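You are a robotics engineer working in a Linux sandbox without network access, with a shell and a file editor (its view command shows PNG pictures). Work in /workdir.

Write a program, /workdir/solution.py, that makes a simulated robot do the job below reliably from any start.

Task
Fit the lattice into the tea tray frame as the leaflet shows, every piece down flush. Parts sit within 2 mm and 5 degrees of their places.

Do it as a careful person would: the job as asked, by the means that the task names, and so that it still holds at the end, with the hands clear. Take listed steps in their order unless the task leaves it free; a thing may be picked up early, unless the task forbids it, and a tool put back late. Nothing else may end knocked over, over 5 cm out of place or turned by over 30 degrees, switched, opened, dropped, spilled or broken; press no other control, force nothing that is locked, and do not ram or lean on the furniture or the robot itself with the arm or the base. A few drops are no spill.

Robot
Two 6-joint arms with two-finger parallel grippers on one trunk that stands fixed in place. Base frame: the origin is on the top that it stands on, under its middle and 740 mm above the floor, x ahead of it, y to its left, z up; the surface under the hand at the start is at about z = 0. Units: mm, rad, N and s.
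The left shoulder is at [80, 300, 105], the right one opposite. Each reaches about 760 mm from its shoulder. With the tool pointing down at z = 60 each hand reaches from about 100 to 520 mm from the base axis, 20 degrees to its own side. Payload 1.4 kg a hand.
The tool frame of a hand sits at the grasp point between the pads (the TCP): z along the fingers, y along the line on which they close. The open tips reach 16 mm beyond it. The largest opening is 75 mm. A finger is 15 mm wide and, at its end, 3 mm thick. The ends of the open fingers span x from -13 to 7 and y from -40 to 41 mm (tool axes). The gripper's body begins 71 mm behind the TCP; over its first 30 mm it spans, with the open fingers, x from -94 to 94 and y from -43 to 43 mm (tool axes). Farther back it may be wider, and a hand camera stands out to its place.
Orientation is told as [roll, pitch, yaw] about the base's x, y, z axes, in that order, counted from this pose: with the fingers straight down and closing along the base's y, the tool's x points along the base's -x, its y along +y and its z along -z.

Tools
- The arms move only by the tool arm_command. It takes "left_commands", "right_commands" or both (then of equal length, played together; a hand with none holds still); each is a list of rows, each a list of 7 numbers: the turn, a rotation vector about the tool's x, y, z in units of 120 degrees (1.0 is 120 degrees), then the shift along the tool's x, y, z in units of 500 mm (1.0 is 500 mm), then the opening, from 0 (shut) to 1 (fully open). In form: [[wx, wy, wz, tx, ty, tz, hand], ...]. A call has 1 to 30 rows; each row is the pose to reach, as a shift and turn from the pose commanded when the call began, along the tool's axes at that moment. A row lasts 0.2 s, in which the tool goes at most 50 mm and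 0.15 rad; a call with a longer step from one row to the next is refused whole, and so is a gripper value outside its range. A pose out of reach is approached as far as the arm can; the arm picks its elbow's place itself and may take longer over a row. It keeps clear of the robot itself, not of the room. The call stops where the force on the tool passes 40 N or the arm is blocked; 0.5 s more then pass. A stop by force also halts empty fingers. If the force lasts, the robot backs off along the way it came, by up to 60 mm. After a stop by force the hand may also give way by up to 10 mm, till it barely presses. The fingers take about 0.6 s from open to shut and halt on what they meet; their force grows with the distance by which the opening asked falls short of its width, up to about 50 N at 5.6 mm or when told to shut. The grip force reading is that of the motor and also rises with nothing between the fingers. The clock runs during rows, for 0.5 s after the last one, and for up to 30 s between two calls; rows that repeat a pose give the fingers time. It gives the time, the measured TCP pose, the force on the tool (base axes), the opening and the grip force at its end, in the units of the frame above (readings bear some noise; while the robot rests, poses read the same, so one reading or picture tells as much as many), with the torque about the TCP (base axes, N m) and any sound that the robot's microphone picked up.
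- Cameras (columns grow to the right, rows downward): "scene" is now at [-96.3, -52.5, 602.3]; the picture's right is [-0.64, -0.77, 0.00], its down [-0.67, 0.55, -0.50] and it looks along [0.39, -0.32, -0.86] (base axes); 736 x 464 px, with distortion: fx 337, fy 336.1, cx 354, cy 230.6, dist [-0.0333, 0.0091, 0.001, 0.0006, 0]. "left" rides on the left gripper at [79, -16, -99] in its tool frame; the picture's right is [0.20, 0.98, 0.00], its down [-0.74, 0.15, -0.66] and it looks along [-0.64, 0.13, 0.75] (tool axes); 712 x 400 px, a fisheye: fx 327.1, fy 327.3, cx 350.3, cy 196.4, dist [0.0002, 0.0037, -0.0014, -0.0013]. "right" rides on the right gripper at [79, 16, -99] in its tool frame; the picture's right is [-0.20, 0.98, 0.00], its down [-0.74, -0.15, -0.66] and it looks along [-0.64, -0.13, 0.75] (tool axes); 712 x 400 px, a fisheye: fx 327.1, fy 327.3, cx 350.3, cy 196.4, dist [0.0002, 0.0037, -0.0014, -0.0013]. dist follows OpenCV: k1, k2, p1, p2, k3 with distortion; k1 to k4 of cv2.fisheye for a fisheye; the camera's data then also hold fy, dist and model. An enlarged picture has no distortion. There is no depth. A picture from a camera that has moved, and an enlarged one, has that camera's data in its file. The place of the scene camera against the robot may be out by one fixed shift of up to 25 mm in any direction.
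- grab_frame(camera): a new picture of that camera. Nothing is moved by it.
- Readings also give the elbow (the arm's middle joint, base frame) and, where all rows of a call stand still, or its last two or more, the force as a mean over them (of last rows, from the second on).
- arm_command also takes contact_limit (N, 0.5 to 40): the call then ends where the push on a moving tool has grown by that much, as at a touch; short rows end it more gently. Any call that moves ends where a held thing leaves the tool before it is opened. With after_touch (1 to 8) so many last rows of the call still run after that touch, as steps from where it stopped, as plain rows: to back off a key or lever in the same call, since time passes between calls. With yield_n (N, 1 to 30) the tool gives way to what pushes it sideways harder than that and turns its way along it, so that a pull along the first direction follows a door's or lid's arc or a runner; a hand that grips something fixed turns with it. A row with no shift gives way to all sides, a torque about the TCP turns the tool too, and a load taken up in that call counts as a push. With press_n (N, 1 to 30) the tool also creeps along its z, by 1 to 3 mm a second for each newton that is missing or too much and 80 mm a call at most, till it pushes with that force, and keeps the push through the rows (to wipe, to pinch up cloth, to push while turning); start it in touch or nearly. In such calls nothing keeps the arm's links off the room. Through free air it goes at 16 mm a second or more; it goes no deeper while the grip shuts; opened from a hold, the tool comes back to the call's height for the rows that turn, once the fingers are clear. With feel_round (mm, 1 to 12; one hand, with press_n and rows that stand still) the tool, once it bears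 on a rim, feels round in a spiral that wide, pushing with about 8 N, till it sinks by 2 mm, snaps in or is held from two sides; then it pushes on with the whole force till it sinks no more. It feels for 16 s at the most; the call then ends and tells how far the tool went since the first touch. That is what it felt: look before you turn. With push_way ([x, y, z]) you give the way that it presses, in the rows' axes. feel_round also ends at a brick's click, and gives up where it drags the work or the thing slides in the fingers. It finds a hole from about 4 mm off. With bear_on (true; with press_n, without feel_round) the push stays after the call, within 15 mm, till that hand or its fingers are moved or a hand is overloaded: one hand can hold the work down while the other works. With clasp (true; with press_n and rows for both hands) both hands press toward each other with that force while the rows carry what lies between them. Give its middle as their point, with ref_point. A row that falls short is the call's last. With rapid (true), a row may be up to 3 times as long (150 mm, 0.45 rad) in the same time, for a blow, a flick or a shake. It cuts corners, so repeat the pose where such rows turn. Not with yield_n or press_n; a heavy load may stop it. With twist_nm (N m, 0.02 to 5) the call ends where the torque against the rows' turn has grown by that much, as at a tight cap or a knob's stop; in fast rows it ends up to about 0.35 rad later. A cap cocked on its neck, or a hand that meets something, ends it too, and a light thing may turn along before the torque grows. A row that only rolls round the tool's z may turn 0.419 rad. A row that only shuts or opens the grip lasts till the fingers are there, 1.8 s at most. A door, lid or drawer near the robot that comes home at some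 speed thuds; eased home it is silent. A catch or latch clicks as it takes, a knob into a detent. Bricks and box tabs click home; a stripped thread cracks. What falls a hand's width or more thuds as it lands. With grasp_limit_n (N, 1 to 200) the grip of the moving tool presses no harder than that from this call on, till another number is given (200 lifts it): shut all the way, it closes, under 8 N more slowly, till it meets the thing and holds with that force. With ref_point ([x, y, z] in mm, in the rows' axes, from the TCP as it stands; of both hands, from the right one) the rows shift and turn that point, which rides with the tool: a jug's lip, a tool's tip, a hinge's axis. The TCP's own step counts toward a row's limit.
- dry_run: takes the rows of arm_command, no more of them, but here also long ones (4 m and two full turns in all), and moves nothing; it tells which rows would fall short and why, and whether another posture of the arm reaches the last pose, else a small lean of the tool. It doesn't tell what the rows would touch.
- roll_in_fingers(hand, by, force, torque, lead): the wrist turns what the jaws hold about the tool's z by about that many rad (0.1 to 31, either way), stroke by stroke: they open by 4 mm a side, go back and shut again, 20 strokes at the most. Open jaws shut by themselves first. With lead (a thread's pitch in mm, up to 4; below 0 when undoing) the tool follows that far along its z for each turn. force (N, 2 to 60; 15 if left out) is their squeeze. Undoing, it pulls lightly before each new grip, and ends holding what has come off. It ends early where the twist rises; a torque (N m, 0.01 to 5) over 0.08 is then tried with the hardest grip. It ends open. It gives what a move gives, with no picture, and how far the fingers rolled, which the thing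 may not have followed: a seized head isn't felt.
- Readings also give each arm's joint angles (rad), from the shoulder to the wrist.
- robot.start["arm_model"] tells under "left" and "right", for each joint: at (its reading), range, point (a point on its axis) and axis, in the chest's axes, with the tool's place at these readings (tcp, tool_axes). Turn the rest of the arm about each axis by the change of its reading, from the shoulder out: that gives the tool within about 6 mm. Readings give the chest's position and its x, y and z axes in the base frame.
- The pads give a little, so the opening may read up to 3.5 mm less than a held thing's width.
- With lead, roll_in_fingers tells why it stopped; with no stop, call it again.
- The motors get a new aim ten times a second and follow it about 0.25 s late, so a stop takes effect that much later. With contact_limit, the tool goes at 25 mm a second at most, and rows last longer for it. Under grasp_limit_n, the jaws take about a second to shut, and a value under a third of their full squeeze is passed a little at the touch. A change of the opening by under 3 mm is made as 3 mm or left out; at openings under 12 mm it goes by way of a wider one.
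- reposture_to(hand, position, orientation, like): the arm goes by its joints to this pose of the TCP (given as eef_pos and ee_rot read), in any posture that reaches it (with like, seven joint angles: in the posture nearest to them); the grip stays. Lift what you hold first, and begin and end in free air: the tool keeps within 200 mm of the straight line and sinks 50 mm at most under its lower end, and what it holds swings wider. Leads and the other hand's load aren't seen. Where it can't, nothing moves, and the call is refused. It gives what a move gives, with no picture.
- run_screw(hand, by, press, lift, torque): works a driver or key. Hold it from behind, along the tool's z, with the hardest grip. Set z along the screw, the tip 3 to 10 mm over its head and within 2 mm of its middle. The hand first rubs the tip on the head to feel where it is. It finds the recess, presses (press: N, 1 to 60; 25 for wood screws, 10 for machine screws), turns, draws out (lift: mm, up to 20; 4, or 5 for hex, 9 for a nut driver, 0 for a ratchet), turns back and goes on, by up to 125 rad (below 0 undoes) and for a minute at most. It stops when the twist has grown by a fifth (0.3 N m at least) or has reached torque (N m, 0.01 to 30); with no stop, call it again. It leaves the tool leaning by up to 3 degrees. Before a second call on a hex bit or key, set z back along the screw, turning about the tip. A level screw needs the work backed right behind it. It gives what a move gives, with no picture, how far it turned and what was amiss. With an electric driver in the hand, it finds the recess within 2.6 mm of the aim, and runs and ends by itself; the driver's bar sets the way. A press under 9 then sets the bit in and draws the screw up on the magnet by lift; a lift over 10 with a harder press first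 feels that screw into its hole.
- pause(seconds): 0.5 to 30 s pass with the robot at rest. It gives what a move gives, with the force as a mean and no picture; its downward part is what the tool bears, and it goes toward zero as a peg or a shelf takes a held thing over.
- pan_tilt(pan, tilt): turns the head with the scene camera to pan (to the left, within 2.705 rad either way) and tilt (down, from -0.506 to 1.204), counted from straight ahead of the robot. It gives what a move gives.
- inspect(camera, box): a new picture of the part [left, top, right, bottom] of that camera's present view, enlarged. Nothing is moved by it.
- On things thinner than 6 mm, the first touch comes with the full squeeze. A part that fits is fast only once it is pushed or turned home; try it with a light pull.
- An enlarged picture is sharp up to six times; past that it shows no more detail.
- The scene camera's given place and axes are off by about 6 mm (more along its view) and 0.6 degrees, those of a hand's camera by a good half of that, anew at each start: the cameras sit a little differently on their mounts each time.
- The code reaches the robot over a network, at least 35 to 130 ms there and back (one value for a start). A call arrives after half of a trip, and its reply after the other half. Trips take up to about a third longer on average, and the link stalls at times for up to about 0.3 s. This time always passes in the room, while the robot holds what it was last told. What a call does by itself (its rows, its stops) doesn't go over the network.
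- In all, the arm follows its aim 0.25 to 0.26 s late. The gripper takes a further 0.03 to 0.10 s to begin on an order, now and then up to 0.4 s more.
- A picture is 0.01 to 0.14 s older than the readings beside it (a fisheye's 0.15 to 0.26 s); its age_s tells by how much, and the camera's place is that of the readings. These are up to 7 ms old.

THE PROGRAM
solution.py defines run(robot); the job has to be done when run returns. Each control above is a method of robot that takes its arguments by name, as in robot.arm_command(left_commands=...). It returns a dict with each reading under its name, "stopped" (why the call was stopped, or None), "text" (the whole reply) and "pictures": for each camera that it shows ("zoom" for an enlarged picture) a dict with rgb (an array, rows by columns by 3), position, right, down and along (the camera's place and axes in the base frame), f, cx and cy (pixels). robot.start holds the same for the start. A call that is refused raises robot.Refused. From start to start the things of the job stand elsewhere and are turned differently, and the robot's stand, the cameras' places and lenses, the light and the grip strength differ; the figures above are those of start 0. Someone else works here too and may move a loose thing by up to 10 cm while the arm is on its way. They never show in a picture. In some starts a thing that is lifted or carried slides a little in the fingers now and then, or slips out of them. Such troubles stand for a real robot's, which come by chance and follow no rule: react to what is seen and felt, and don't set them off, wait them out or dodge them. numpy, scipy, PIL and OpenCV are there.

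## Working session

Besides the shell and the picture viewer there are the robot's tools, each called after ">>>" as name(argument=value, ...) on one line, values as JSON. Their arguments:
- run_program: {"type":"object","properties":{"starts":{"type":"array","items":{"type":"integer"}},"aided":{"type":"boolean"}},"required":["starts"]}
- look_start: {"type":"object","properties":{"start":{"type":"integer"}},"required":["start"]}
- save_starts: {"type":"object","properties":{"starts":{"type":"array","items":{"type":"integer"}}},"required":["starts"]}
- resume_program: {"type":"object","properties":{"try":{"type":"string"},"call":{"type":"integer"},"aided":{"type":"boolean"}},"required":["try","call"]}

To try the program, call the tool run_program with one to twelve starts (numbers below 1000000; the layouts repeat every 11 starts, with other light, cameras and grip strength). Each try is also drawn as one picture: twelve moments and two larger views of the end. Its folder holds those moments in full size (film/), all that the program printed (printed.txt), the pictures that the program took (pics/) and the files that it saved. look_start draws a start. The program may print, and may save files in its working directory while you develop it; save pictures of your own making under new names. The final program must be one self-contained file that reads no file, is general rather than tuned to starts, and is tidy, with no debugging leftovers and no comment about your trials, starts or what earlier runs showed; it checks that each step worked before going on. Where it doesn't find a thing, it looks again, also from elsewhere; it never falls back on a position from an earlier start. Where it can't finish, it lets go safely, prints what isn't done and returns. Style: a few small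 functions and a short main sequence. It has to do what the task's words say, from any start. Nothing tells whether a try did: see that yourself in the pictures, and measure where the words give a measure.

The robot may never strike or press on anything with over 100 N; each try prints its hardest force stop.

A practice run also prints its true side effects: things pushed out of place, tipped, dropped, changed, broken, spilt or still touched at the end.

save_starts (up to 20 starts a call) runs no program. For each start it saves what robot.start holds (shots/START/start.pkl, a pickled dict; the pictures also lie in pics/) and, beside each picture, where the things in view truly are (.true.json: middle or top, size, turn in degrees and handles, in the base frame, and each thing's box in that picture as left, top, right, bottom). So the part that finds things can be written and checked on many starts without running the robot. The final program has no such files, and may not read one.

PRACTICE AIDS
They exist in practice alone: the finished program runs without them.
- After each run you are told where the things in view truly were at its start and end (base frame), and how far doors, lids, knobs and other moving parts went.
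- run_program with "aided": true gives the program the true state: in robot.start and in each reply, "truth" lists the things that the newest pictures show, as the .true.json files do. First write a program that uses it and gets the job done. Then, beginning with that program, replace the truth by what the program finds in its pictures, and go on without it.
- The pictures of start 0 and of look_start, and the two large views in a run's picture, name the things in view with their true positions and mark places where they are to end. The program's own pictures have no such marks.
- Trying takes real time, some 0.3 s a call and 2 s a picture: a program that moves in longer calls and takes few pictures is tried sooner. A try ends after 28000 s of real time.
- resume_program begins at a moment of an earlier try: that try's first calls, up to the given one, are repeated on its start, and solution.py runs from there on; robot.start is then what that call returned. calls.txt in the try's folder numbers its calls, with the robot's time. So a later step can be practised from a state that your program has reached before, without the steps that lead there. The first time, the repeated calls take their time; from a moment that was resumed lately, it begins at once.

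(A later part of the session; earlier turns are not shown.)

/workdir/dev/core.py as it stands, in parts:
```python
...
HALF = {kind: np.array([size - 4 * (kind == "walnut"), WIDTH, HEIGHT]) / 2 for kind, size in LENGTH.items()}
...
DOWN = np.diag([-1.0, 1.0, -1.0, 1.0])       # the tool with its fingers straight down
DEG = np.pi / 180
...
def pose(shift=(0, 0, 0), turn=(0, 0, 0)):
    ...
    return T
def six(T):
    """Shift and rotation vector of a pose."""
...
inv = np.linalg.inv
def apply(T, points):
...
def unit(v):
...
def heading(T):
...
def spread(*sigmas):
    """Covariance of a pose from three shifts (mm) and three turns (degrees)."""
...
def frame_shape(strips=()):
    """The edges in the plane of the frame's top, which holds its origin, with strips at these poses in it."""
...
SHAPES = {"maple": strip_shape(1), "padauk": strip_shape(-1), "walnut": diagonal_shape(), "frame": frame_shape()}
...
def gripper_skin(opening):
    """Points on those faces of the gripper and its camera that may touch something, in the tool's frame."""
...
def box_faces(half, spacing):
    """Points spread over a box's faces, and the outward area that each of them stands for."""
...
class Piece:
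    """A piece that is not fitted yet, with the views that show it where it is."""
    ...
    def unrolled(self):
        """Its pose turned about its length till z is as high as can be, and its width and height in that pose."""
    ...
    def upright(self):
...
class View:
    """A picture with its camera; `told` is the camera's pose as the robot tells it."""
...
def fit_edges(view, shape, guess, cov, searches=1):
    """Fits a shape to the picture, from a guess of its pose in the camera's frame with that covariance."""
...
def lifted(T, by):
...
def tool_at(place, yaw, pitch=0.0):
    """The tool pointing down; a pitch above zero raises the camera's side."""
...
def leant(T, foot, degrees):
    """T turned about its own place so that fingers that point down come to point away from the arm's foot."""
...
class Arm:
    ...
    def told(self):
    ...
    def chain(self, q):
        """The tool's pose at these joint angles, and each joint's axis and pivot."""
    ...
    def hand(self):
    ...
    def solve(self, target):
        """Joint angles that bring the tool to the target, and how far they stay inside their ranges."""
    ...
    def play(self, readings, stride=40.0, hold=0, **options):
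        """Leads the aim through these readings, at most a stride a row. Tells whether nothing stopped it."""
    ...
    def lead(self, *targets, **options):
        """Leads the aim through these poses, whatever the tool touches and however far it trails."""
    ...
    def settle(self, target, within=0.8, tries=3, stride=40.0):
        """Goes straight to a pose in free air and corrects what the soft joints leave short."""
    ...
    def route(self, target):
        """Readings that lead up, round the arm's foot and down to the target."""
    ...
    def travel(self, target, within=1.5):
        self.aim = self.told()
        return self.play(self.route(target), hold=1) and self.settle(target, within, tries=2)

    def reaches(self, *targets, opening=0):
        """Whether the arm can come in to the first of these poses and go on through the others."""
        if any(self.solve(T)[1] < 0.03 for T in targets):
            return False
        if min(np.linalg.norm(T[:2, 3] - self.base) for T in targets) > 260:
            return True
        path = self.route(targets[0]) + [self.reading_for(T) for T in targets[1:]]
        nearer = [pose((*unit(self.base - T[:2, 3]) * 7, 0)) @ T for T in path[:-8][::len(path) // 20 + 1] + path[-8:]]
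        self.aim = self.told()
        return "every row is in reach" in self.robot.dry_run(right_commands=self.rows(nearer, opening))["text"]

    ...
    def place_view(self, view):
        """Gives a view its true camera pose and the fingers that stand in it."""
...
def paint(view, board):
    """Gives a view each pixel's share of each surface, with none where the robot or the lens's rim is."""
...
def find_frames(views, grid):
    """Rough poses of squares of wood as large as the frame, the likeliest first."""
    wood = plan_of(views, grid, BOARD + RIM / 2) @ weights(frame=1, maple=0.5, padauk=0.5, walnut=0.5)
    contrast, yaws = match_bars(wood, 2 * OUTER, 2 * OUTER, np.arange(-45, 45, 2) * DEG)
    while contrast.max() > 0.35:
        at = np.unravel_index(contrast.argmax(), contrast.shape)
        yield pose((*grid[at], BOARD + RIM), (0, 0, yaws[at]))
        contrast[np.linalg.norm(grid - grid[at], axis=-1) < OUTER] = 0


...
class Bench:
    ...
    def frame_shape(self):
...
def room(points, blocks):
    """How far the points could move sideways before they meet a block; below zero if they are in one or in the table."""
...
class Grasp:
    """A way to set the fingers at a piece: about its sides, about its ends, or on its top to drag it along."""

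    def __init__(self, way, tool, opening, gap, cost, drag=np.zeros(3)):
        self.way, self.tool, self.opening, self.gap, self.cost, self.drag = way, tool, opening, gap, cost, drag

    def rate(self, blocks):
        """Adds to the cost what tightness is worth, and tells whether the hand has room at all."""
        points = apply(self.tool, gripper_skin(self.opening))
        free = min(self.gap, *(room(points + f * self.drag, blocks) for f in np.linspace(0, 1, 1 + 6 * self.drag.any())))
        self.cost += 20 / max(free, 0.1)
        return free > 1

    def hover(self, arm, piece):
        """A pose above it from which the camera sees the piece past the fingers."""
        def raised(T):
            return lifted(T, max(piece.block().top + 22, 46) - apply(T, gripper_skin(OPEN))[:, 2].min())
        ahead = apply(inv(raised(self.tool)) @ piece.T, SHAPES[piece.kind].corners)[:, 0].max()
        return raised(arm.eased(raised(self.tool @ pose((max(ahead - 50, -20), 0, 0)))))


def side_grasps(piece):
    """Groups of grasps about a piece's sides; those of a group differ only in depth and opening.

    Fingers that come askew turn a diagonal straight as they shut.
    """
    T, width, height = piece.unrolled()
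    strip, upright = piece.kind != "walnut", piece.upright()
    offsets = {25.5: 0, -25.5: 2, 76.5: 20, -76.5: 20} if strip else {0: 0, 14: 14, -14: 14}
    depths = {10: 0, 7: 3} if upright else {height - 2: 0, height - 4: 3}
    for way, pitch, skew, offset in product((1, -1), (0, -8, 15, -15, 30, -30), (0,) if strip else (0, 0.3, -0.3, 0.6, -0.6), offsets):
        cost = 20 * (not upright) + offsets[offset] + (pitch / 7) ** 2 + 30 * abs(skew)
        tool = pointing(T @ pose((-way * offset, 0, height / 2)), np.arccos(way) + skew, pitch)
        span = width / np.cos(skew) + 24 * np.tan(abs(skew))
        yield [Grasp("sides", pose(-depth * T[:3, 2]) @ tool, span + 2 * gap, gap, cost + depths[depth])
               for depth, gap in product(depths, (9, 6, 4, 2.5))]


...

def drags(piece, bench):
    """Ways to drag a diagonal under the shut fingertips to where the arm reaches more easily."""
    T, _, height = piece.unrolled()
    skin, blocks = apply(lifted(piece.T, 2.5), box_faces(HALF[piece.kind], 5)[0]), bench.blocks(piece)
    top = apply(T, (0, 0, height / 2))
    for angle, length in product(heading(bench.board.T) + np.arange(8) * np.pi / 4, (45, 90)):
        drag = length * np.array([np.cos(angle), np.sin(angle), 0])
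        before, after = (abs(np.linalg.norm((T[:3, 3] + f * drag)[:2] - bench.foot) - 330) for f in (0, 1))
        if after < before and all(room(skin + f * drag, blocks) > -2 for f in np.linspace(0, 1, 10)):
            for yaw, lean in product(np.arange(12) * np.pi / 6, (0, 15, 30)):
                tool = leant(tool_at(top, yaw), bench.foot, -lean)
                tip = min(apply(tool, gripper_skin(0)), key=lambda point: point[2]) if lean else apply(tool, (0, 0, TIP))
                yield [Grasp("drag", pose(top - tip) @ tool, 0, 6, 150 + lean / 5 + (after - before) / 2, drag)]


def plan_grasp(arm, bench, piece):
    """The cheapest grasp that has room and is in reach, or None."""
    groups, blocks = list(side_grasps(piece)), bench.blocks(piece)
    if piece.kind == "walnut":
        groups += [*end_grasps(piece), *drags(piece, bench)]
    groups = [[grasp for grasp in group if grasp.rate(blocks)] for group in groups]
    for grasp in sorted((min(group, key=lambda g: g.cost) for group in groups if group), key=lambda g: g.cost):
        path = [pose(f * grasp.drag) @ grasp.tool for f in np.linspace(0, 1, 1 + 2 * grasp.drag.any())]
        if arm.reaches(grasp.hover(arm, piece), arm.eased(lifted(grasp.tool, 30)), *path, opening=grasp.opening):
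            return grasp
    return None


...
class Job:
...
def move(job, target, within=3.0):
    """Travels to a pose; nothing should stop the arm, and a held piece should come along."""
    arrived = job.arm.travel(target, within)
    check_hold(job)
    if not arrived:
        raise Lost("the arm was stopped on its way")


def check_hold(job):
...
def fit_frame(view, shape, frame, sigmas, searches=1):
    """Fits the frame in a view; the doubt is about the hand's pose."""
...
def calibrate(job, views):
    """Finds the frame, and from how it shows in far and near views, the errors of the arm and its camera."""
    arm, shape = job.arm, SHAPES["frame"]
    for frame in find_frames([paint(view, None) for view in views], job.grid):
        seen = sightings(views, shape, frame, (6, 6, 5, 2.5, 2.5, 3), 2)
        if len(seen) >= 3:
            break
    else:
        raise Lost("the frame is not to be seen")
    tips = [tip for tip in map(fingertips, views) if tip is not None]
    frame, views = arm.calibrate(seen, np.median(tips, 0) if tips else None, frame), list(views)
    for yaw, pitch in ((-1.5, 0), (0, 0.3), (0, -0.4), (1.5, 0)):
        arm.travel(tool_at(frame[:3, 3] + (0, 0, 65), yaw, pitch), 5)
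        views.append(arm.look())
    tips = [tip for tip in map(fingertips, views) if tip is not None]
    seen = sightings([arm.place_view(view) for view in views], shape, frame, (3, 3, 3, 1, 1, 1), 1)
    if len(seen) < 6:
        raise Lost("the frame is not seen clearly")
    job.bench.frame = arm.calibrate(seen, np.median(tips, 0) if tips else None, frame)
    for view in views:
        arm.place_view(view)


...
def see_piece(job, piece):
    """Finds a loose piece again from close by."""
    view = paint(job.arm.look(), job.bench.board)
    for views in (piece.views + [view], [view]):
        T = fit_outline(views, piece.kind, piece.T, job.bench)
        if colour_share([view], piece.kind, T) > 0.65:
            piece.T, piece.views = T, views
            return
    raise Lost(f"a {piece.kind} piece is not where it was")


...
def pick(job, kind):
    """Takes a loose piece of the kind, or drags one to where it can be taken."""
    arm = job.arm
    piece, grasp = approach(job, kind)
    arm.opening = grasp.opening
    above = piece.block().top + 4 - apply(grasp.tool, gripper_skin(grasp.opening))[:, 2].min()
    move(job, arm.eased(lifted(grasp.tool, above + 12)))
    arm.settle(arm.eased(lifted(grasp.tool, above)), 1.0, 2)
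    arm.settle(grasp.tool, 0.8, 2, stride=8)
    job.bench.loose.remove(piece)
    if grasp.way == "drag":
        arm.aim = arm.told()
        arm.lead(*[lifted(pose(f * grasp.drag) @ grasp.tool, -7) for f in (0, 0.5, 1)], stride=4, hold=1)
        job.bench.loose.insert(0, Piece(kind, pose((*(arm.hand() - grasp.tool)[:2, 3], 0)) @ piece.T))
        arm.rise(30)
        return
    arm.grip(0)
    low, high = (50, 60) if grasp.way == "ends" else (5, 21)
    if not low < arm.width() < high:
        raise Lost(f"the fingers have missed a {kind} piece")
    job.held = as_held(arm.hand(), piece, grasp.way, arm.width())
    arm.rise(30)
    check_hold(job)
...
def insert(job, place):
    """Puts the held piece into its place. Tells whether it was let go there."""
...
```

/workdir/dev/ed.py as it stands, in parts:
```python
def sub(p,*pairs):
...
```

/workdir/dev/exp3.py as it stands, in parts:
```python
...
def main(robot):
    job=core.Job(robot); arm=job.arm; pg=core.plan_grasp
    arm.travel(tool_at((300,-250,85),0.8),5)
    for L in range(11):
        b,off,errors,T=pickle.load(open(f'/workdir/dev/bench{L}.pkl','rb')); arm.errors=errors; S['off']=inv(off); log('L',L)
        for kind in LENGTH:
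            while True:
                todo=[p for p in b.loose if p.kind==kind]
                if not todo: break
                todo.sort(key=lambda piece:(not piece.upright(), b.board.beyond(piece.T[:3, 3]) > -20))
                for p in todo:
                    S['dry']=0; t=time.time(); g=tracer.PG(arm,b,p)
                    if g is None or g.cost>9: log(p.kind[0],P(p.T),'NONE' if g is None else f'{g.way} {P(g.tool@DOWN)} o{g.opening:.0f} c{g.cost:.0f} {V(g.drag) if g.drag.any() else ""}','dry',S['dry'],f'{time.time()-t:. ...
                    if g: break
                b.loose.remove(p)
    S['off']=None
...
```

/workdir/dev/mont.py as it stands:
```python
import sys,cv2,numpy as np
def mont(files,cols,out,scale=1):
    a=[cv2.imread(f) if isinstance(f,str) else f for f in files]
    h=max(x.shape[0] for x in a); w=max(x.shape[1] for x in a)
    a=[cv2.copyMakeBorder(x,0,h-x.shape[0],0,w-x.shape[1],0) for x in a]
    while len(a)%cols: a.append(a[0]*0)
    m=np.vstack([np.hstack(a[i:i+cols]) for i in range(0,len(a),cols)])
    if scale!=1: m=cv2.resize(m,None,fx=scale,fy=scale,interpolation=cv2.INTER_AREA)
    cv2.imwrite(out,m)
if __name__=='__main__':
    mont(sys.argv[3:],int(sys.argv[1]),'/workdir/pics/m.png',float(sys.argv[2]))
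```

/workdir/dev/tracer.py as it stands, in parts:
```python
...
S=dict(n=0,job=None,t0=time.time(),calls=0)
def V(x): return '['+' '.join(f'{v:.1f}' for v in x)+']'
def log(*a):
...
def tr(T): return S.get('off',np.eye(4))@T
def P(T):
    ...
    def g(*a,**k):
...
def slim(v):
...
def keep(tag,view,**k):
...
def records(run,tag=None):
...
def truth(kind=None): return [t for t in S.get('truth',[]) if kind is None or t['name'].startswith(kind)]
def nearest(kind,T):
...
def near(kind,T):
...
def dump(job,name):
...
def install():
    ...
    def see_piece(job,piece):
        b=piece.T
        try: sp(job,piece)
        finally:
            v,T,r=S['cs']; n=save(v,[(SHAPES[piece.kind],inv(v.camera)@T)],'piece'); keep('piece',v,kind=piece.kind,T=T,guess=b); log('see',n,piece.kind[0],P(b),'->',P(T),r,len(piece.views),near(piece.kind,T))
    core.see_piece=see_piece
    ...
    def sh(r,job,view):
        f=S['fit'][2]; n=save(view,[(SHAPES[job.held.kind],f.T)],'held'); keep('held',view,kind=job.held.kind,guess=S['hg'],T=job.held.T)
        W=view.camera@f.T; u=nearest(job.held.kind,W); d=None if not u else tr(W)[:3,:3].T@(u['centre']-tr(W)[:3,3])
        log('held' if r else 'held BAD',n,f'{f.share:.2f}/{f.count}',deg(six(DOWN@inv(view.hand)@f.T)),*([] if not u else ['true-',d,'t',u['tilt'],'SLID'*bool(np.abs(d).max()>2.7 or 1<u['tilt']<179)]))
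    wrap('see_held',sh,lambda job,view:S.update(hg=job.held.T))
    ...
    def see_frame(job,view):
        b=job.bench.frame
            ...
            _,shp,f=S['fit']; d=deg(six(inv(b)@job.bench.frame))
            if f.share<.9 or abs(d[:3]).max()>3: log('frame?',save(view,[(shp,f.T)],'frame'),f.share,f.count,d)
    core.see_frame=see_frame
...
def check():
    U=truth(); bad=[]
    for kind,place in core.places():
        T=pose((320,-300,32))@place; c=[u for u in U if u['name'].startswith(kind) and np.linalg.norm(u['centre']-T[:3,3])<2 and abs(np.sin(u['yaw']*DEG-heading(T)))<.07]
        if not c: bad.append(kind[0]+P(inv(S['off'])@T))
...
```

View /workdir/pics/m.png

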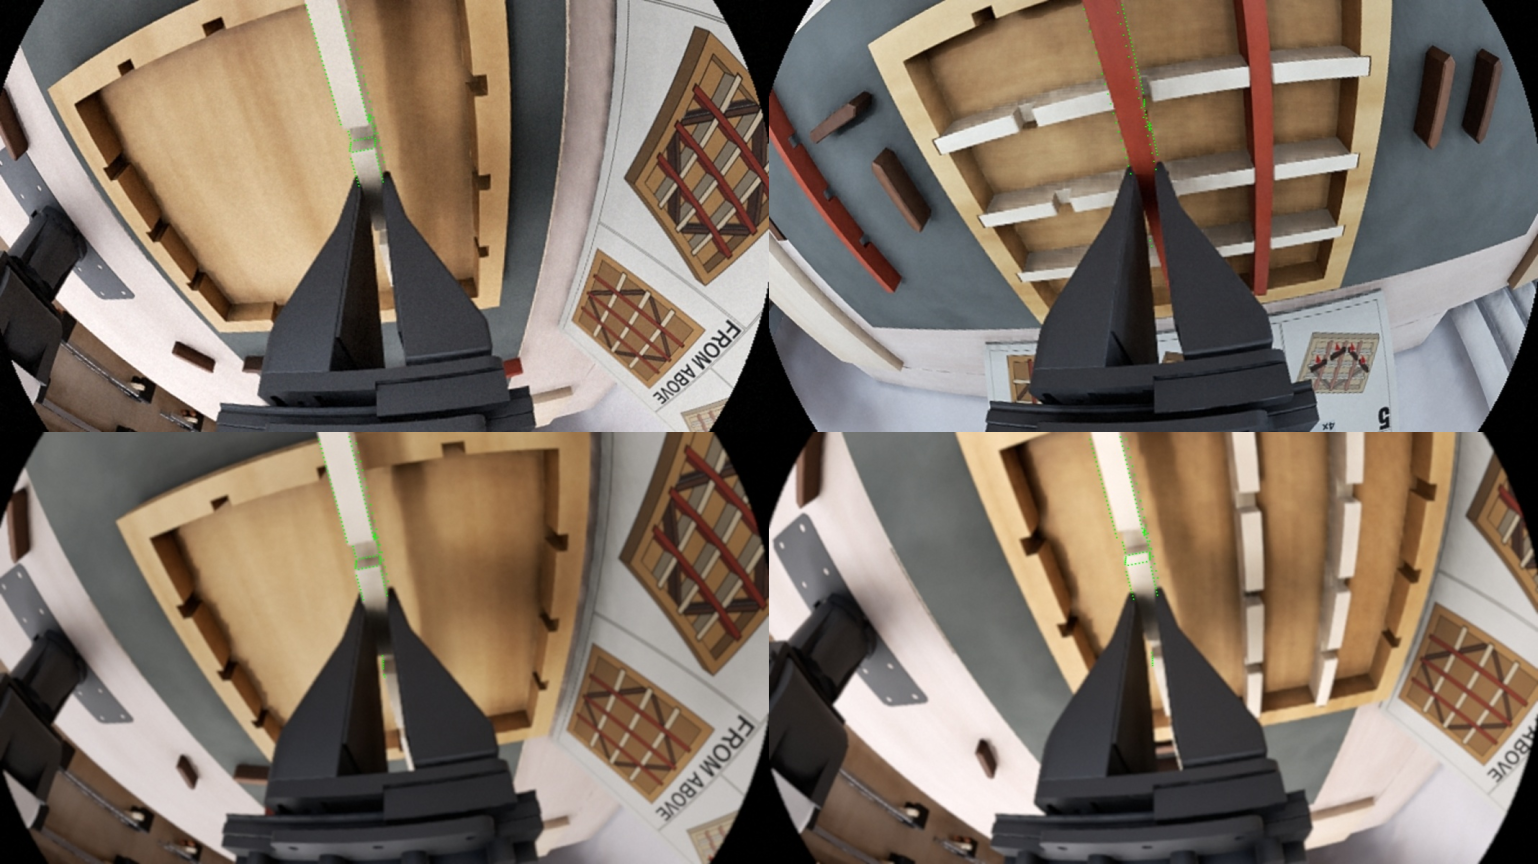

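```bash
cd /workdir && grep -h " cal " runs/02[347]_start*/out.txt | cut -c1-80 | awk '{printf "%s | ",$0}'; ls runs/027_start41/pics | head -4; cat runs/027_start41/pics/$(ls runs/027_start41/pics | grep json | head -1) | head -c 700; cat dev/dbg.py | head -40
```

```text
45 cal [7, 14] [312.5 -300.1 32.0] [-1.6 -2.8 1.4] | 46 cal [8, 14] [321.5 -303.0 32.0] [-3.3 1.1 4.8] | 46 cal [8, 13] [314.5 -297.8 32.0] [-3.9 0.0 -0.1] | 45 cal [8, 13] [316.0 -296.2 32.0] [4.1 3.4 -1.9] | 45 cal [7, 13] [312.2 -299.8 32.0] [1.1 -1.0 -1.4] | 48 cal [7, 14] [321.5 -302.5 32.0] [2.0 3.0 -1.3] | 47 cal [8, 13] [314.1 -297.4 32.0] [-3.0 -0.7 -2.5] | 46 cal [8, 13] [316.0 -297.4 32.0] [7.2 1.5 -5.7] | 49 cal [7, 14] [315.6 -303.8 32.0] [0.9 3.0 2.0] | 46 cal [7, 14] [323.2 -294.9 32.0] [-6.1 -1.2 7.9] | 47 cal [8, 13] [322.7 -296.5 32.0] [0.5 2.5 -0.3] | 48 cal [8, 13] [321.3 -297.2 32.0] [3.4 2.8 1.7] | 46 cal [8, 13] [330.8 -299.3 32.0] [-2.8 0.7 -1.3] | 82 cal [6, 11] [302.8 -296.8 32.0] [0.2 0.4 -3.3] | 47 cal [6, 10] [300.4 -304.9 32.0] [4.8 -1.7 -4.8] | 47 cal [8, 13] [315.8 -296.4 32.0] [-2.2 0.1 2.0] | 000_left.json
000_left.png
000_right.json
000_right.png
{"position": [319.8, 281.0, 212.5], "right": [-0.2037, 0.979, 0.0031], "down": [0.7545, 0.1549, 0.6377], "along": [0.624, 0.1322, -0.7702], "f": 327.1, "cx": 350.3, "cy": 196.4, "fy": 327.3, "dist": [0.0002, 0.0037, -0.0014, -0.0013], "model": "fisheye", "age_s": 0.204}import numpy as np, cv2, pickle, glob, json
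from core import *
from mont import mont
np.set_printoptions(precision=2,suppress=True,linewidth=170)
def draw(im,view,shape,T,col=(0,255,0),s=1):
    P=apply(T,shape.points); ok=view.shows(P); ok[ok]=~hidden(shape.points[ok],inv(T)[:3,3],shape.solids,-0.12)
    for q in view.pixels(P[ok]): cv2.circle(im,tuple(np.round(((q+.5)*s-.5)*16).astype(int)),8,col,-1,cv2.LINE_AA,4)
    return im
def bgr(view,s=1): return cv2.resize(np.ascontiguousarray(view.rgb[...,::-1]).astype(np.uint8),None,fx=s,fy=s,interpolation=cv2.INTER_CUBIC)
def tcp(r,side='right'):
    T=np.eye(4); T[:3,:3]=Rotation.from_euler('xyz',r[side+'_ee_rot']).as_matrix(); T[:3,3]=r[side+'_eef_pos']; return T@DOWN
def deg(x): return np.r_[x[:3],np.degrees(x[3:6])]
```

```bash
cd /workdir/dev && cat > t36.py <<'E'
from tracer import *
for s in (41,42):
    for k,r in enumerate(records(f'027_start{s}')):
        if k<3: print(s,r['tag'],r['n'],[(t['centre'],t['yaw']) for t in r['truth'] if 'frame' in t['name']])
E
python t36.py; cd ..; ls runs/027_start41/pics | grep png | sed -n '1,40p' | tr '\n' ' '; python dev/mont.py 4 0.54 $(ls runs/027_start41/pics/*right.png | sed -n '2,13p')
```

```text
41 piece 0 [([366.0, -323.0, 21.0], -89.0)]
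41 held 1 [([366.0, -323.0, 21.0], -89.0)]
41 held 3 [([366.0, -323.0, 21.0], -89.0)]
42 piece 0 [([365.0, -329.0, 21.0], -90.0)]
42 held 1 [([365.0, -329.0, 21.0], -90.0)]
42 held 3 [([365.0, -329.0, 21.0], -90.0)]
000_left.png 000_right.png 000_scene.png 006_right.png 008_right.png 010_right.png 013_right.png 015_right.png 017_right.png 021_right.png 023_right.png 026_right.png 028_right.png 030_right.png 033_right.png 041_right.png 043_right.png 045_right.png 048_right.png 050_right.png 052_right.png 056_right.png 058_right.png 061_right.png 063_right.png 065_right.png 068_right.png 071_right.png 073_right.png 076_right.png 078_right.png 082_right.png 093_right.png 097_right.png 099_right.png 101_right.png 104_right.png 106_right.png 108_right.png 112_right.png 
```

View /workdir/pics/m.png

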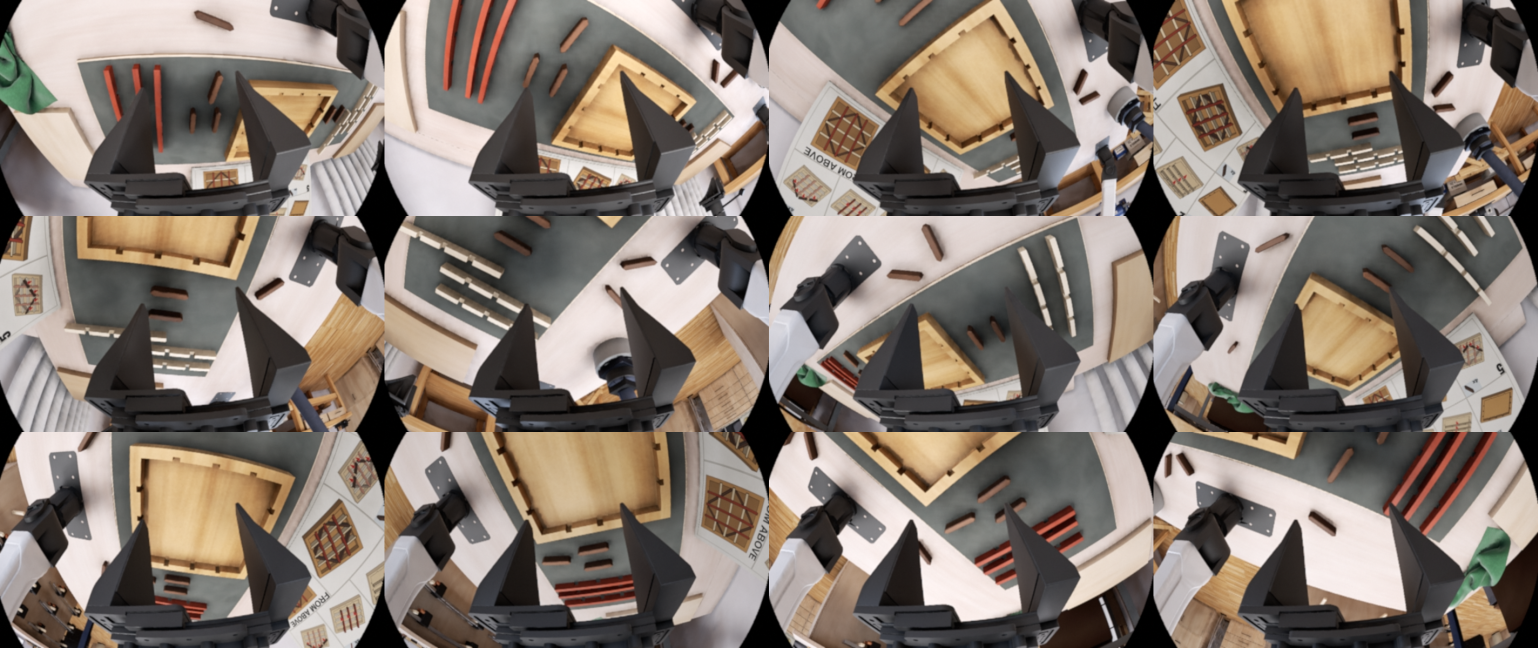

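>>> save_starts(starts=[41,42])

```text
shots/41: start.pkl, pics/000_scene.true.json, pics/000_right.true.json, pics/000_left.true.json
shots/42: start.pkl, pics/000_scene.true.json, pics/000_right.true.json, pics/000_left.true.json
```

```bash
cd /workdir/dev && cat > t37.py <<'E'
from tracer import *
from PIL import Image
def load(run,start,sel):
    class R: pass
    R.start=pickle.load(open(f'../shots/{start}/start.pkl','rb')); job=Job(R); arm=job.arm; views=[]
    for f in sorted(glob.glob(f'../runs/{run}/pics/*right.png'))[sel]:
        d=json.load(open(f[:-3]+'json')); d['rgb']=np.array(Image.open(f).convert('RGB')); v=View(d)
        T=v.told@inv(arm.mount); v.joints=arm.solve(T)[0]; v.rest=inv(arm.chain(v.joints)[0])@T; v.opening=75; views.append(arm.place_view(v))
    return job,views
if __name__=='__main__':
  for s,sel in ((41,slice(1,13)),(41,slice(13,25)),(42,slice(1,13))):
    job,views=load(f'027_start{s}',s,sel)
    for frame in list(find_frames([paint(v,None) for v in views],job.grid))[:1]:
        print(s,P(frame))
        for sig,n in (((6, 6, 5, 2.5, 2.5, 3),2),((8, 8, 7, 3.5, 3.5, 3.5),2),((8, 8, 7, 3.5, 3.5, 3.5),3)):
            fits=[fit_frame(v,SHAPES['frame'],frame,sig,n) for v in views]
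            print(*[f'{f.share:.2f}/{f.count}' for f in fits])
        for v,f in zip(views,fits):
            if f.share>.88 and f.count>150: print('   ',deg(six(v.hand@inv(v.hand)@inv(v.camera@v.hand)@frame@inv(f.T)@v.hand)))
E
python t37.py
```

```text
41 (334,-282,32 y-1 p0 r0)
0.49/247 0.56/283 0.99/367 0.99/291 0.97/238 0.00/0 0.59/99 0.77/133 1.00/355 0.99/285 0.57/183 0.00/0
0.51/247 0.51/291 0.99/366 1.00/291 0.99/237 0.00/0 0.70/100 0.87/128 1.00/355 0.99/284 0.91/205 0.00/0
0.50/258 0.97/250 0.99/366 1.00/291 0.99/237 0.00/0 0.64/95 0.85/128 1.00/355 0.99/284 0.91/203 0.00/0
    [-31.4  15.1   1.6  -3.8  -1.8   1.8]
    [-27.8   0.2   1.1  -3.6  -1.6   1.7]
    [-17.3 -12.5  -0.4  -3.7  -1.3   1.7]
    [ -5.4 -17.9   0.4  -3.3  -0.5   2. ]
    [10.9 19.4 -2.6  2.9  2.   1.5]
    [23.7 10.5 -1.9  2.9  2.2  1.2]
    [31.4 -3.5  0.4  2.7  2.7  1.4]
41 (330,-284,32 y-1 p0 r0)
0.43/111 0.65/403 1.00/412 1.00/272 0.90/96 0.00/0 0.00/0 0.81/123 0.97/234 0.66/290 0.99/280 0.64/162
0.32/101 0.98/385 1.00/412 1.00/270 0.93/96 0.00/0 0.00/0 0.83/123 0.98/234 1.00/301 0.99/280 0.95/173
0.49/175 0.98/385 1.00/412 1.00/270 0.93/96 0.00/0 0.00/0 0.80/121 0.98/234 1.00/301 0.99/280 0.95/173
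    [-26.3  10.7   1.9  -3.8  -1.9   1.6]
    [-20.5  -2.5   0.1  -3.7  -1.5   1.8]
    [-11.5 -11.9  -0.   -3.8  -0.9   1.7]
    [ 3.6 14.3 -2.9  2.5  1.9  1.4]
    [16.1  9.8 -3.1  2.7  2.3  1.5]
    [24.4  1.1 -1.9  3.1  2.6  1.6]
    [ 23.9 -15.5  -0.5   2.3   4.9   1.9]
42 (332,-322,32 y-1 p0 r0)
0.97/110 0.94/156 1.00/283 1.00/297 0.39/232 0.00/0 0.49/112 0.32/310 0.99/396 1.00/308 1.00/198 1.00/43
0.97/110 0.97/154 1.00/283 1.00/297 1.00/253 0.00/0 0.46/169 0.91/157 0.99/396 1.00/308 1.00/198 1.00/43
0.97/110 0.97/154 1.00/283 1.00/297 1.00/253 0.00/0 0.53/141 0.92/158 0.99/396 1.00/308 1.00/198 1.00/43
    [  3.3 -15.7  -0.4  -2.2   1.7  -1.4]
    [ 17.7 -20.2  -2.2  -3.    1.8  -1.9]
    [ 32.2 -16.4  -3.   -2.9   2.7  -1.8]
    [42.3 -6.7 -2.3 -3.   3.2 -1.8]
    [-30.6 -11.1   1.8   4.4  -2.4  -1.9]
    [-24.    1.    0.5   3.9  -1.7  -2. ]
    [-12.9  10.2  -0.3   3.8  -1.1  -1.9]
    [ 1.3 12.3 -0.4  3.3 -0.5 -2. ]
```

```bash
cd /workdir/dev && cat > t38.py <<'E'
from tracer import *
for run in sys.argv[1:]:
    out=[]
    for r in records(run):
        if r['tag'] in('seat','held') and r['n']>2:
            v=r['view']; sh=frame_shape([p for k,p in r['seated'] if k!='walnut'])
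            if r['tag']=='held': v.covers=v.covers[:2]+[(v.hand@r['T'],SHAPES[r['kind']].solids,1.5)]
            f=fit_frame(v,sh,r['frame'],(3,3,2,.7,.7,.7),1)
            if f.share>.9 and f.count>300:
                H=v.camera@v.hand; F=v.camera@f.T; out.append((np.linalg.norm(H[:2,3]-(60,-300)),H[2,3],heading(H@DOWN)/DEG,*F[:3,3],*np.degrees(six(F)[3:]),v,f))
    out.sort(key=lambda o:o[0]); A=np.array([o[:9] for o in out]); print(run,len(A))
    for part in np.array_split(A,6): print('  r %.0f'%part[:,0].mean(),'mean',part[:,3:].mean(0)-np.r_[np.median(A[:,3:5],0),32,0,0,0],'sd',part[:,3:6].std(0))
    pickle.dump([(slim(o[9]),o[10]) for o in out],open(f'sight_{run}.pkl','wb'))
E
python t38.py 027_start41 027_start42 027_start34 027_start38
```

```text
027_start41 31
  r 193 mean [-0.5  0.8 -0.5  0.1 -0.1  1. ] sd [1.2 0.6 0.5]
  r 260 mean [-0.5 -0.   0.6  0.  -0.2  1. ] sd [0.3 0.5 0.4]
  r 279 mean [ 0.3 -0.5  0.6  0.1 -0.2  0.9] sd [0.5 0.3 0.3]
  r 292 mean [ 0.5 -0.6  0.3  0.1 -0.3  0.9] sd [1.1 0.6 0.3]
  r 319 mean [ 0.6  1.1  0.6  0.1 -0.2  1.1] sd [0.9 0.3 0.4]
  r 355 mean [ 0.7  0.2  0.8  0.1 -0.3  1.1] sd [1.1 0.8 0.1]
027_start42 34
  r 196 mean [ 0.   0.   0.  -0.  -0.1 -0.7] sd [0.6 0.8 0.3]
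  r 259 mean [-0.3  0.1  0.3 -0.1 -0.2 -0.7] sd [0.2 0.7 0.2]
  r 284 mean [-0.2  0.   0.1 -0.  -0.2 -0.7] sd [0.5 0.7 0.9]
  r 309 mean [ 0.2  0.2  0.4 -0.1 -0.2 -0.6] sd [0.2 0.3 0.2]
  r 340 mean [ 0.4  0.2  0.3 -0.1 -0.2 -0.6] sd [0.3 0.4 0.2]
  r 414 mean [ 2.4 -0.1  0.9 -0.2 -0.3 -0.6] sd [1.4 0.7 0.6]
027_start34 36
  r 180 mean [-0.   0.4  0.2  0.  -0.1 -0.1] sd [0.1 0.2 0.1]
  r 236 mean [ 0.1  0.1  0.   0.  -0.1 -0.2] sd [0.2 0.5 0.2]
  r 258 mean [ 0.1  0.1 -0.  -0.  -0.1 -0.2] sd [0.1 0.4 0.3]
  r 288 mean [ 0.  -0.1 -0.3 -0.  -0.1 -0.2] sd [0.2 0.3 0.2]
  r 322 mean [-0.2 -0.5 -0.9  0.1 -0.  -0.2] sd [0.7 0.5 0.4]
  r 388 mean [-0.3 -0.4 -0.2 -0.   0.  -0.2] sd [0.1 1.  0.4]
027_start38 32
  r 176 mean [-0.  -0.   0.1 -0.  -0.1  0.1] sd [0.2 0.3 0.2]
  r 240 mean [ 0.3  0.3 -0.1  0.  -0.1  0.2] sd [0.2 0.4 0.2]
  r 262 mean [ 0.1 -0.1 -0.   0.1 -0.   0.2] sd [0.2 0.4 0.1]
  r 280 mean [ 0.   0.  -0.2  0.  -0.1  0.2] sd [0.2 0.4 0.3]
  r 310 mean [ 0.2  0.1 -0.2 -0.  -0.1  0.2] sd [0.2 0.4 0.1]
  r 394 mean [-0.2  0.2 -0.2 -0.   0.   0.2] sd [0.1 0.6 0.2]
```

```bash
cd /workdir/dev && cat > t39.py <<'E'
from tracer import *
for run in sys.argv[1:]:
    for r in records(run):
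        v=r['view']; sh=frame_shape([p for k,p in r['seated'] if k!='walnut'])
        if r['tag']=='held': v.covers=v.covers[:2]+[(v.hand@r['T'],SHAPES[r['kind']].solids,1.5)]
        f=fit_frame(v,sh,r['frame'],(3,3,2,.7,.7,.7),1); S['off']=r['off']; S['truth']=r['truth']
        if f.share>.85 and f.count>100 and r['n']>26:
            H=v.camera@v.hand; F=tr(v.camera@f.T); print(r['n'],r['tag'],P(H@DOWN),V(F[:3,3]),near('tea',F),'' if r['tag']!='piece' else P(r['guess'])+V(tr(r['T'])[:3,3])+near(r['kind'],r['T']))
E
python t39.py 027_start41; sed -n '/DONE padauk 5/,$p' ../runs/027_start41/out.txt | cut -c1-150 | grep -v "see \|frame"
```

```text
27 seat (361,-203,85 y0 p1 r0) [364.4 -324.4 31.8] TRUE(367,-323,20 y-90 t0) 
28 seat (366,-375,81 y0 p0 r-0) [364.4 -323.3 32.6] TRUE(367,-323,20 y-90 t0) 
29 piece (228,-596,64 y0 p0 r-0) [364.0 -320.2 32.9] TRUE(367,-323,20 y-90 t0) (282,-596,18 y0 p-0 r0)[280.7 -594.1 18.4]TRUE(280,-595,18 y0 t0)
30 held (338,-323,73 y1 p0 r-0) [362.7 -323.5 32.5] TRUE(367,-323,20 y-90 t0) 
31 seat (362,-254,84 y0 p1 r0) [364.2 -323.8 32.2] TRUE(367,-323,20 y-90 t0) 
32 seat (365,-425,83 y0 p0 r-0) [364.6 -321.9 32.8] TRUE(367,-323,20 y-90 t0) 
33 piece (231,-566,66 y-2 p0 r-0) [363.8 -319.5 33.0] TRUE(367,-323,20 y-90 t0) (284,-568,18 y-2 p0 r0)[283.4 -566.4 19.4]TRUE(283,-567,18 y178 t0)
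34 held (338,-374,69 y1 p-0 r0) [362.8 -323.0 32.7] TRUE(367,-323,20 y-90 t0) 
35 seat (363,-305,85 y0 p1 r-0) [364.0 -323.6 32.7] TRUE(367,-323,20 y-90 t0) 
36 seat (365,-474,79 y0 p0 r-0) [364.7 -321.6 32.8] TRUE(367,-323,20 y-90 t0) 
37 piece (314,-375,90 y-0 p-2 r-0) [363.7 -321.9 32.5] TRUE(367,-323,20 y-90 t0) (365,-374,36 y0 p-2 r0)[364.4 -373.5 35.6]TRUE(365,-374,35 y-180 t3)
39 held (337,-374,72 y1 p-0 r0) [362.8 -323.0 33.0] TRUE(367,-323,20 y-90 t0) 
40 seat (362,-304,84 y1 p1 r-0) [363.9 -323.5 32.1] TRUE(367,-323,20 y-90 t0) 
41 seat (364,-475,79 y0 p0 r-0) [364.7 -321.4 32.6] TRUE(367,-323,20 y-90 t0) 
42 piece (314,-375,88 y-1 p-2 r-0) [363.5 -322.1 32.3] TRUE(367,-323,20 y-90 t0) (366,-373,37 y0 p-2 r0)[364.6 -373.2 37.5]TRUE(364,-374,35 y-180 t3)
44 held (338,-373,72 y0 p-0 r-0) [363.2 -322.9 33.0] TRUE(367,-323,20 y-90 t0) 
45 seat (363,-303,85 y0 p1 r-0) [364.3 -322.6 32.5] TRUE(367,-323,20 y-90 t0) 
46 seat (363,-474,79 y0 p-0 r0) [364.6 -322.3 33.2] TRUE(367,-323,20 y-90 t0) 
47 piece (313,-373,89 y-0 p-3 r-0) [363.7 -322.2 32.6] TRUE(367,-323,20 y-90 t0) (364,-373,36 y0 p-3 r0)[363.7 -373.1 35.9]TRUE(363,-374,35 y-180 t3)
49 held (337,-373,71 y0 p-0 r0) [362.9 -323.0 33.0] TRUE(367,-323,20 y-90 t0) 
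50 seat (363,-303,84 y1 p1 r0) [364.1 -323.5 32.5] TRUE(367,-323,20 y-90 t0) 
51 seat (365,-476,82 y1 p0 r-0) [364.8 -322.7 32.9] TRUE(367,-323,20 y-90 t0) 
529 DONE padauk 5 call 347 real 401
539 got w 8.20 [26.3 -13.4 -0.2]
544 held 34 0.80/87 [26.4 -0.2 -13.6 -0.2 -0.3 0.1] true- [-0.0 -0.2 0.1] t 0 
551 lined [-0.4 0.1]
571 seat [17.8 5.8] 35 [16.5 6.5] 36 [19.0 5.0] TRUE(365,-374,35 y-180 t3)
Looking again: a padauk piece has not gone into its place.
631 got w 8.20 [27.1 -12.9 -0.4]
633 held 39 0.83/86 [27.3 -0.3 -12.9 -0.0 -0.4 0.2] true- [0.2 0.8 -0.2] t 1 
640 lined [-0.1 -0.2]
660 seat [18.2 5.5] 40 [16.5 6.5] 41 [20.0 4.5] TRUE(364,-374,35 y-180 t3)
Looking again: a padauk piece has not gone into its place.
718 got w 8.20 [26.3 -13.1 -0.1]
721 held 44 0.83/86 [26.5 -0.2 -13.1 -0.1 -0.1 0.0] true- [-1.5 0.2 -1.6] t 2 SLID
735 lined [-1.0 0.1] [-0.1 -0.2]
755 seat [18.5 5.2] 45 [17.0 6.0] 46 [20.0 4.5] TRUE(363,-374,35 y-180 t3)
Looking again: a padauk piece has not gone into its place.
810 got w 8.20 [25.1 -13.9 -0.2]
814 held 49 0.85/89 [25.1 -0.2 -13.9 0.1 -0.1 0.2] true- [-1.5 0.0 -0.0] t 1 
821 lined [-0.0 0.1]
841 seat [18.0 5.5] 50 [17.0 6.0] 51 [19.0 5.0] TRUE(363,-374,35 y-180 t3)
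Looking again: a padauk piece has not gone into its place.
Error too many surveys
841 VERDICT missing 14 m(371,-300,23 y90 p0 r0) m(320,-300,23 y90 p0 r0) m(269,-300,23 y90 p0 r0)
```

```bash
cd /workdir/dev && cat > t40.py <<'E'
from tracer import *
rows=[]
for run in sorted(glob.glob('../runs/02[47]_start*')):
    last=None
    for r in records(run.split('/')[-1]):
        if r['tag']=='piece': last=r
        elif r['tag']=='held' and last is not None:
            p,last=last,None; v=p['view']; kind=p['kind']
            if abs(p['T'][2,1])>.3: continue
            f=fit_edges(v,SHAPES[kind],inv(v.camera)@p['T'],spread(2.5,2,0.5,0.5,0.3,1.2)); d=deg(six(inv(p['T'])@v.camera@f.T))
            H=v.camera@v.hand; sgn=-np.sign((inv(H)@p['T'])[0,0])
            e=deg(six(inv(r['guess'])@r['T']))
            S['off']=r['off']; S['truth']=r['truth']; w=r['view']; W=w.camera@w.hand@r['guess']; u=nearest(kind,W); tru=np.nan
            if kind!='walnut':
                sh=frame_shape([q for k,q in r['seated'] if k!='walnut']); w.covers=w.covers[:2]+[(w.hand@r['T'],SHAPES[kind].solids,1.5)]
                F=w.camera@fit_frame(w,sh,r['frame'],(3,3,2,.7,.7,.7),1).T; t=nearest('tea',F)
                c=np.array(t['centre'][:2]); 
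                if u and np.linalg.norm(c-tr(F)[:2,3])<8: tru=tr(W)[:2,0]@((np.array(u['centre'][:2])-c)-(tr(W)-tr(F))[:2,3])
            rows.append(('maple padauk walnut'.split().index(kind),f.share,d[0]*sgn,e[0],tru,d[1],d[5]))
A=np.array(rows); np.set_printoptions(precision=2)
for k in range(3):
    B=A[A[:,0]==k]; print(k,len(B),'share',np.percentile(B[:,1],(0,10,50)),'refine',B[:,2].mean().round(2),B[:,2].std().round(2),'heldfit',B[:,3].mean().round(2),B[:,3].std().round(2),'held-refine',(B[:,3]-B[:,2]).mean().round(2),(B[:,3]-B[:,2]).std().round(2),'dy dyaw',B[:,5:].std(0))
    if k<2:
        B=B[~np.isnan(B[:,4])]
        for nm,x in(('prior',B[:,4]),('refined',B[:,4]-B[:,2]),('heldfit',B[:,4]-B[:,3])): print('   true -',nm,x.mean().round(2),x.std().round(2),np.sort(abs(x))[-4:])
E
python t40.py
```

```text
0 39 share [0.56 0.6  0.67] refine -0.24 0.59 heldfit 0.15 0.79 held-refine 0.39 0.68 dy dyaw [0.43 0.21]
   true - prior 0.21 1.01 [2.11 2.13 2.26 2.27]
   true - refined 0.46 0.79 [1.32 1.39 1.42 2.35]
   true - heldfit 0.01 0.57 [0.84 0.89 1.15 2.13]
1 41 share [0.61 0.68 0.77] refine -0.53 0.99 heldfit 0.25 0.6 held-refine 0.78 0.98 dy dyaw [0.52 0.2 ]
   true - prior -0.5 1.72 [3.9  4.1  5.14 5.46]
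   true - refined 0.03 1.01 [1.81 1.84 2.26 2.41]
   true - heldfit -0.75 1.56 [4.19 4.4  5.33 5.52]
2 86 share [0.45 0.57 0.71] refine -0.45 0.85 heldfit -0.35 1.01 held-refine 0.1 0.68 dy dyaw [0.31 0.62]
```

```bash
cd /workdir/dev && python - <<'E'
from ed import sub
s=open('p5_plan.py').read()
i,j=s.index('def drags'),s.index('def plan_grasp')
s=s[:i]+'''def shoves(piece, bench):
    """Ways to push a diagonal along the ground, with the fingertips a little apart, to where the arm reaches more easily."""
    block, ground, blocks = piece.block(), piece.block().top - piece.unrolled()[2], bench.blocks(piece)
    skin = apply(lifted(piece.T, 2.5), box_faces(HALF[piece.kind], 5)[0])
    for quarter, length in product(range(4), (45, 90)):
        behind = block.T @ pose(turn=(0, 0, quarter * np.pi / 2)) @ pose((-block.half[quarter % 2] - 5, 0, ground + 3))
        push = length * behind[:3, 0]
        before, after = (abs(np.linalg.norm((piece.T[:3, 3] + f * push)[:2] - bench.foot) - 330) for f in (0, 1))
        if after < before and all(room(skin + f * push, blocks) > -2 for f in np.linspace(0, 1, 10)):
            for yaw, lean in product(np.arange(12) * np.pi / 6, (0, 15, 30)):
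                tool = inv(behind) @ leant(behind @ tool_at((0, 0, 0), yaw), bench.foot, -lean)
                tips = apply(tool, gripper_skin(6))
                x, y, z = tips[tips[:, 2] < tips[:, 2].min() + 6].T
                cost = 150 + lean / 5 + 10 * abs(np.sin(2 * yaw)) + (after - before) / 2
                yield [Grasp("shove", behind @ pose((-x.max(), -y.mean(), -z.min())) @ tool, 6, 6, cost, push)]


'''+s[j:]
s=s.replace('*drags(piece, bench)','*shoves(piece, bench)').replace('grasp.drag','grasp.push').replace('self.drag','self.push').replace('cost, drag=np.zeros(3)','cost, push=np.zeros(3)').replace('gap, cost, drag\n','gap, cost, push\n').replace('or on its top to drag it along','or behind it to push it along')
s=s.replace('''    depths = {10: 0, 7: 3} if upright else {height - 2: 0, height - 4: 3}
''','''    depths = {height - 2: 0, height - 4: 3} if not upright else {13: 0, 10: 2, 7: 5} if strip else {10: 0, 7: 3}
''')
open('p5_plan.py','w').write(s)
sub('p6_job.py',('''    if grasp.way == "drag":
        arm.aim = arm.told()
        arm.lead(*[lifted(pose(f * grasp.drag) @ grasp.tool, -7) for f in (0, 0.5, 1)], stride=4, hold=1)
        job.bench.loose.insert(0, Piece(kind, pose((*(arm.hand() - grasp.tool)[:2, 3], 0)) @ piece.T))
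''','''    if grasp.way == "shove":
        arm.aim = arm.told()
        arm.lead(*[pose(f * grasp.push) @ grasp.tool for f in (0.5, 1)], stride=4, hold=1)
        job.bench.loose.insert(0, Piece(kind, pose(grasp.push - 7 * unit(grasp.push)) @ piece.T))
'''),('or drags one to','or pushes one to'),
('''            piece.T, piece.views = T, views
''','''            fit = fit_edges(view, SHAPES[piece.kind], inv(view.camera) @ T, spread(2.5, 2, 0.5, 0.5, 0.3, 1.2))
            piece.T, piece.views = view.camera @ fit.T if piece.upright() and fit.share > 0.5 else T, views
'''),
('''    arrived = job.arm.travel(target, within)
    check_hold(job)
    if not arrived:
''','''    job.arm.travel(target, within)
    check_hold(job)
    if job.arm.state["stopped"] or np.linalg.norm((job.arm.hand() - target)[:3, 3]) > within + 10:
'''),
('(6, 6, 5, 2.5, 2.5, 3), 2)\n        if len(seen)','(8, 8, 7, 3.5, 3.5, 3.5), 2)\n        if len(seen)'),
('''    if len(seen) < 6:
''','''    if len(seen) < 6 or sum(view in views[-4:] for view, _ in seen) < 3:
        arm.errors[:] = 0
'''))
sub('p6_job.py',('''view.camera @ fit.T if piece.upright() and fit.share > 0.5 else T, views''','''view.camera @ fit.T if abs(T[2, 1]) < 0.3 and fit.share > 0.5 else T, views'''))
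sub('p4_find.py',('while contrast.max() > 0.35:','while contrast.max() > 0.2:'))
sub('p3_arm.py',('''        if min(np.linalg.norm(T[:2, 3] - self.base) for T in targets) > 260:
            return True
''','''        distance, post = min((np.linalg.norm(T[:2, 3] - post), post) for T in targets for post in (tuple(self.base), (0, 0)))
        if distance > 260:
            return True
'''),('pose((*unit(self.base - T[:2, 3]) * 7, 0))','pose((*unit(post - T[:2, 3]) * 7, 0))'),
('''        """Whether the arm can come in to the first of these poses and go on through the others."""''',
'''        """Whether the arm can come in to the first of these poses and go on, well clear of its foot and of the head's post."""'''),
('''        return self.play(self.route(target), hold=1) and self.settle(target, within, tries=2)
''','''        if self.play(self.route(target), hold=1):
            self.settle(target, within, tries=2)
'''))
sub('tracer.py',("keep('piece',v,kind=piece.kind,T=T,guess=b); log('see',n,piece.kind[0],P(b),'->',P(T),","keep('piece',v,kind=piece.kind,T=T,guess=b); log('see',n,piece.kind[0],P(b),'->',P(piece.T),"),
("""        T=pose((320,-300,32))@place; c=""","""        T=F@place; c="""),
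("""    U=truth(); bad=[]
""","""    U=truth(); bad=[]; t=truth('tea')
    if not t: return
    F=pose((*t[0]['centre'][:2],32),(0,0,((t[0]['yaw']+45)%90-45)*DEG))
"""),("<2 and abs(np.sin","<2.3 and abs(np.sin"),
("'SLID'*bool(np.abs(d).max()>2.7 or 1<u['tilt']<179)","'SLID'*bool(abs(d[2])>3 or 2<abs(min(u['tilt'],180-u['tilt'])-abs(np.degrees(np.arcsin(W[2,0])))))"),
("if f.share<.9 or abs(d[:3]).max()>3:","if f.share<.9 or abs(d[:3]).max()>5:"))
sub('exp3.py',('{V(g.drag) if g.drag.any() else ""}','{V(g.push) if g.push.any() else ""}'))
E
sh build.sh; grep -n "travel(" core.py; grep -n "DONE walnut 12" ../runs/027_start54/out.txt
cat > ../solution.py <<'E'
import sys; sys.path.insert(0,'/workdir/dev')
from tracer import run,S
S['resume']='/workdir/runs/027_start54/state12.pkl'
E
tail -n +500 ../runs/027_start54/calls.txt | head -0
```

```text
544:    def travel(self, target, within=1.5):
1005:    job.arm.travel(target, within)
1042:            arm.travel(tool_at((*arm.base + radius * np.array([np.cos(bearing), np.sin(bearing)]), 150), bearing + side * DEG), 10)
1059:        arm.travel(tool_at(frame[:3, 3] + (0, 0, 65), yaw, pitch), 5)
1090:        arm.travel(arm.way_out(arm.hand())[-1], 10)
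1373:    arm.travel(tool_at((*arm.base + (180, -230), 140), -0.9), 10)
80:648 DONE walnut 12 call 451 real 470
```

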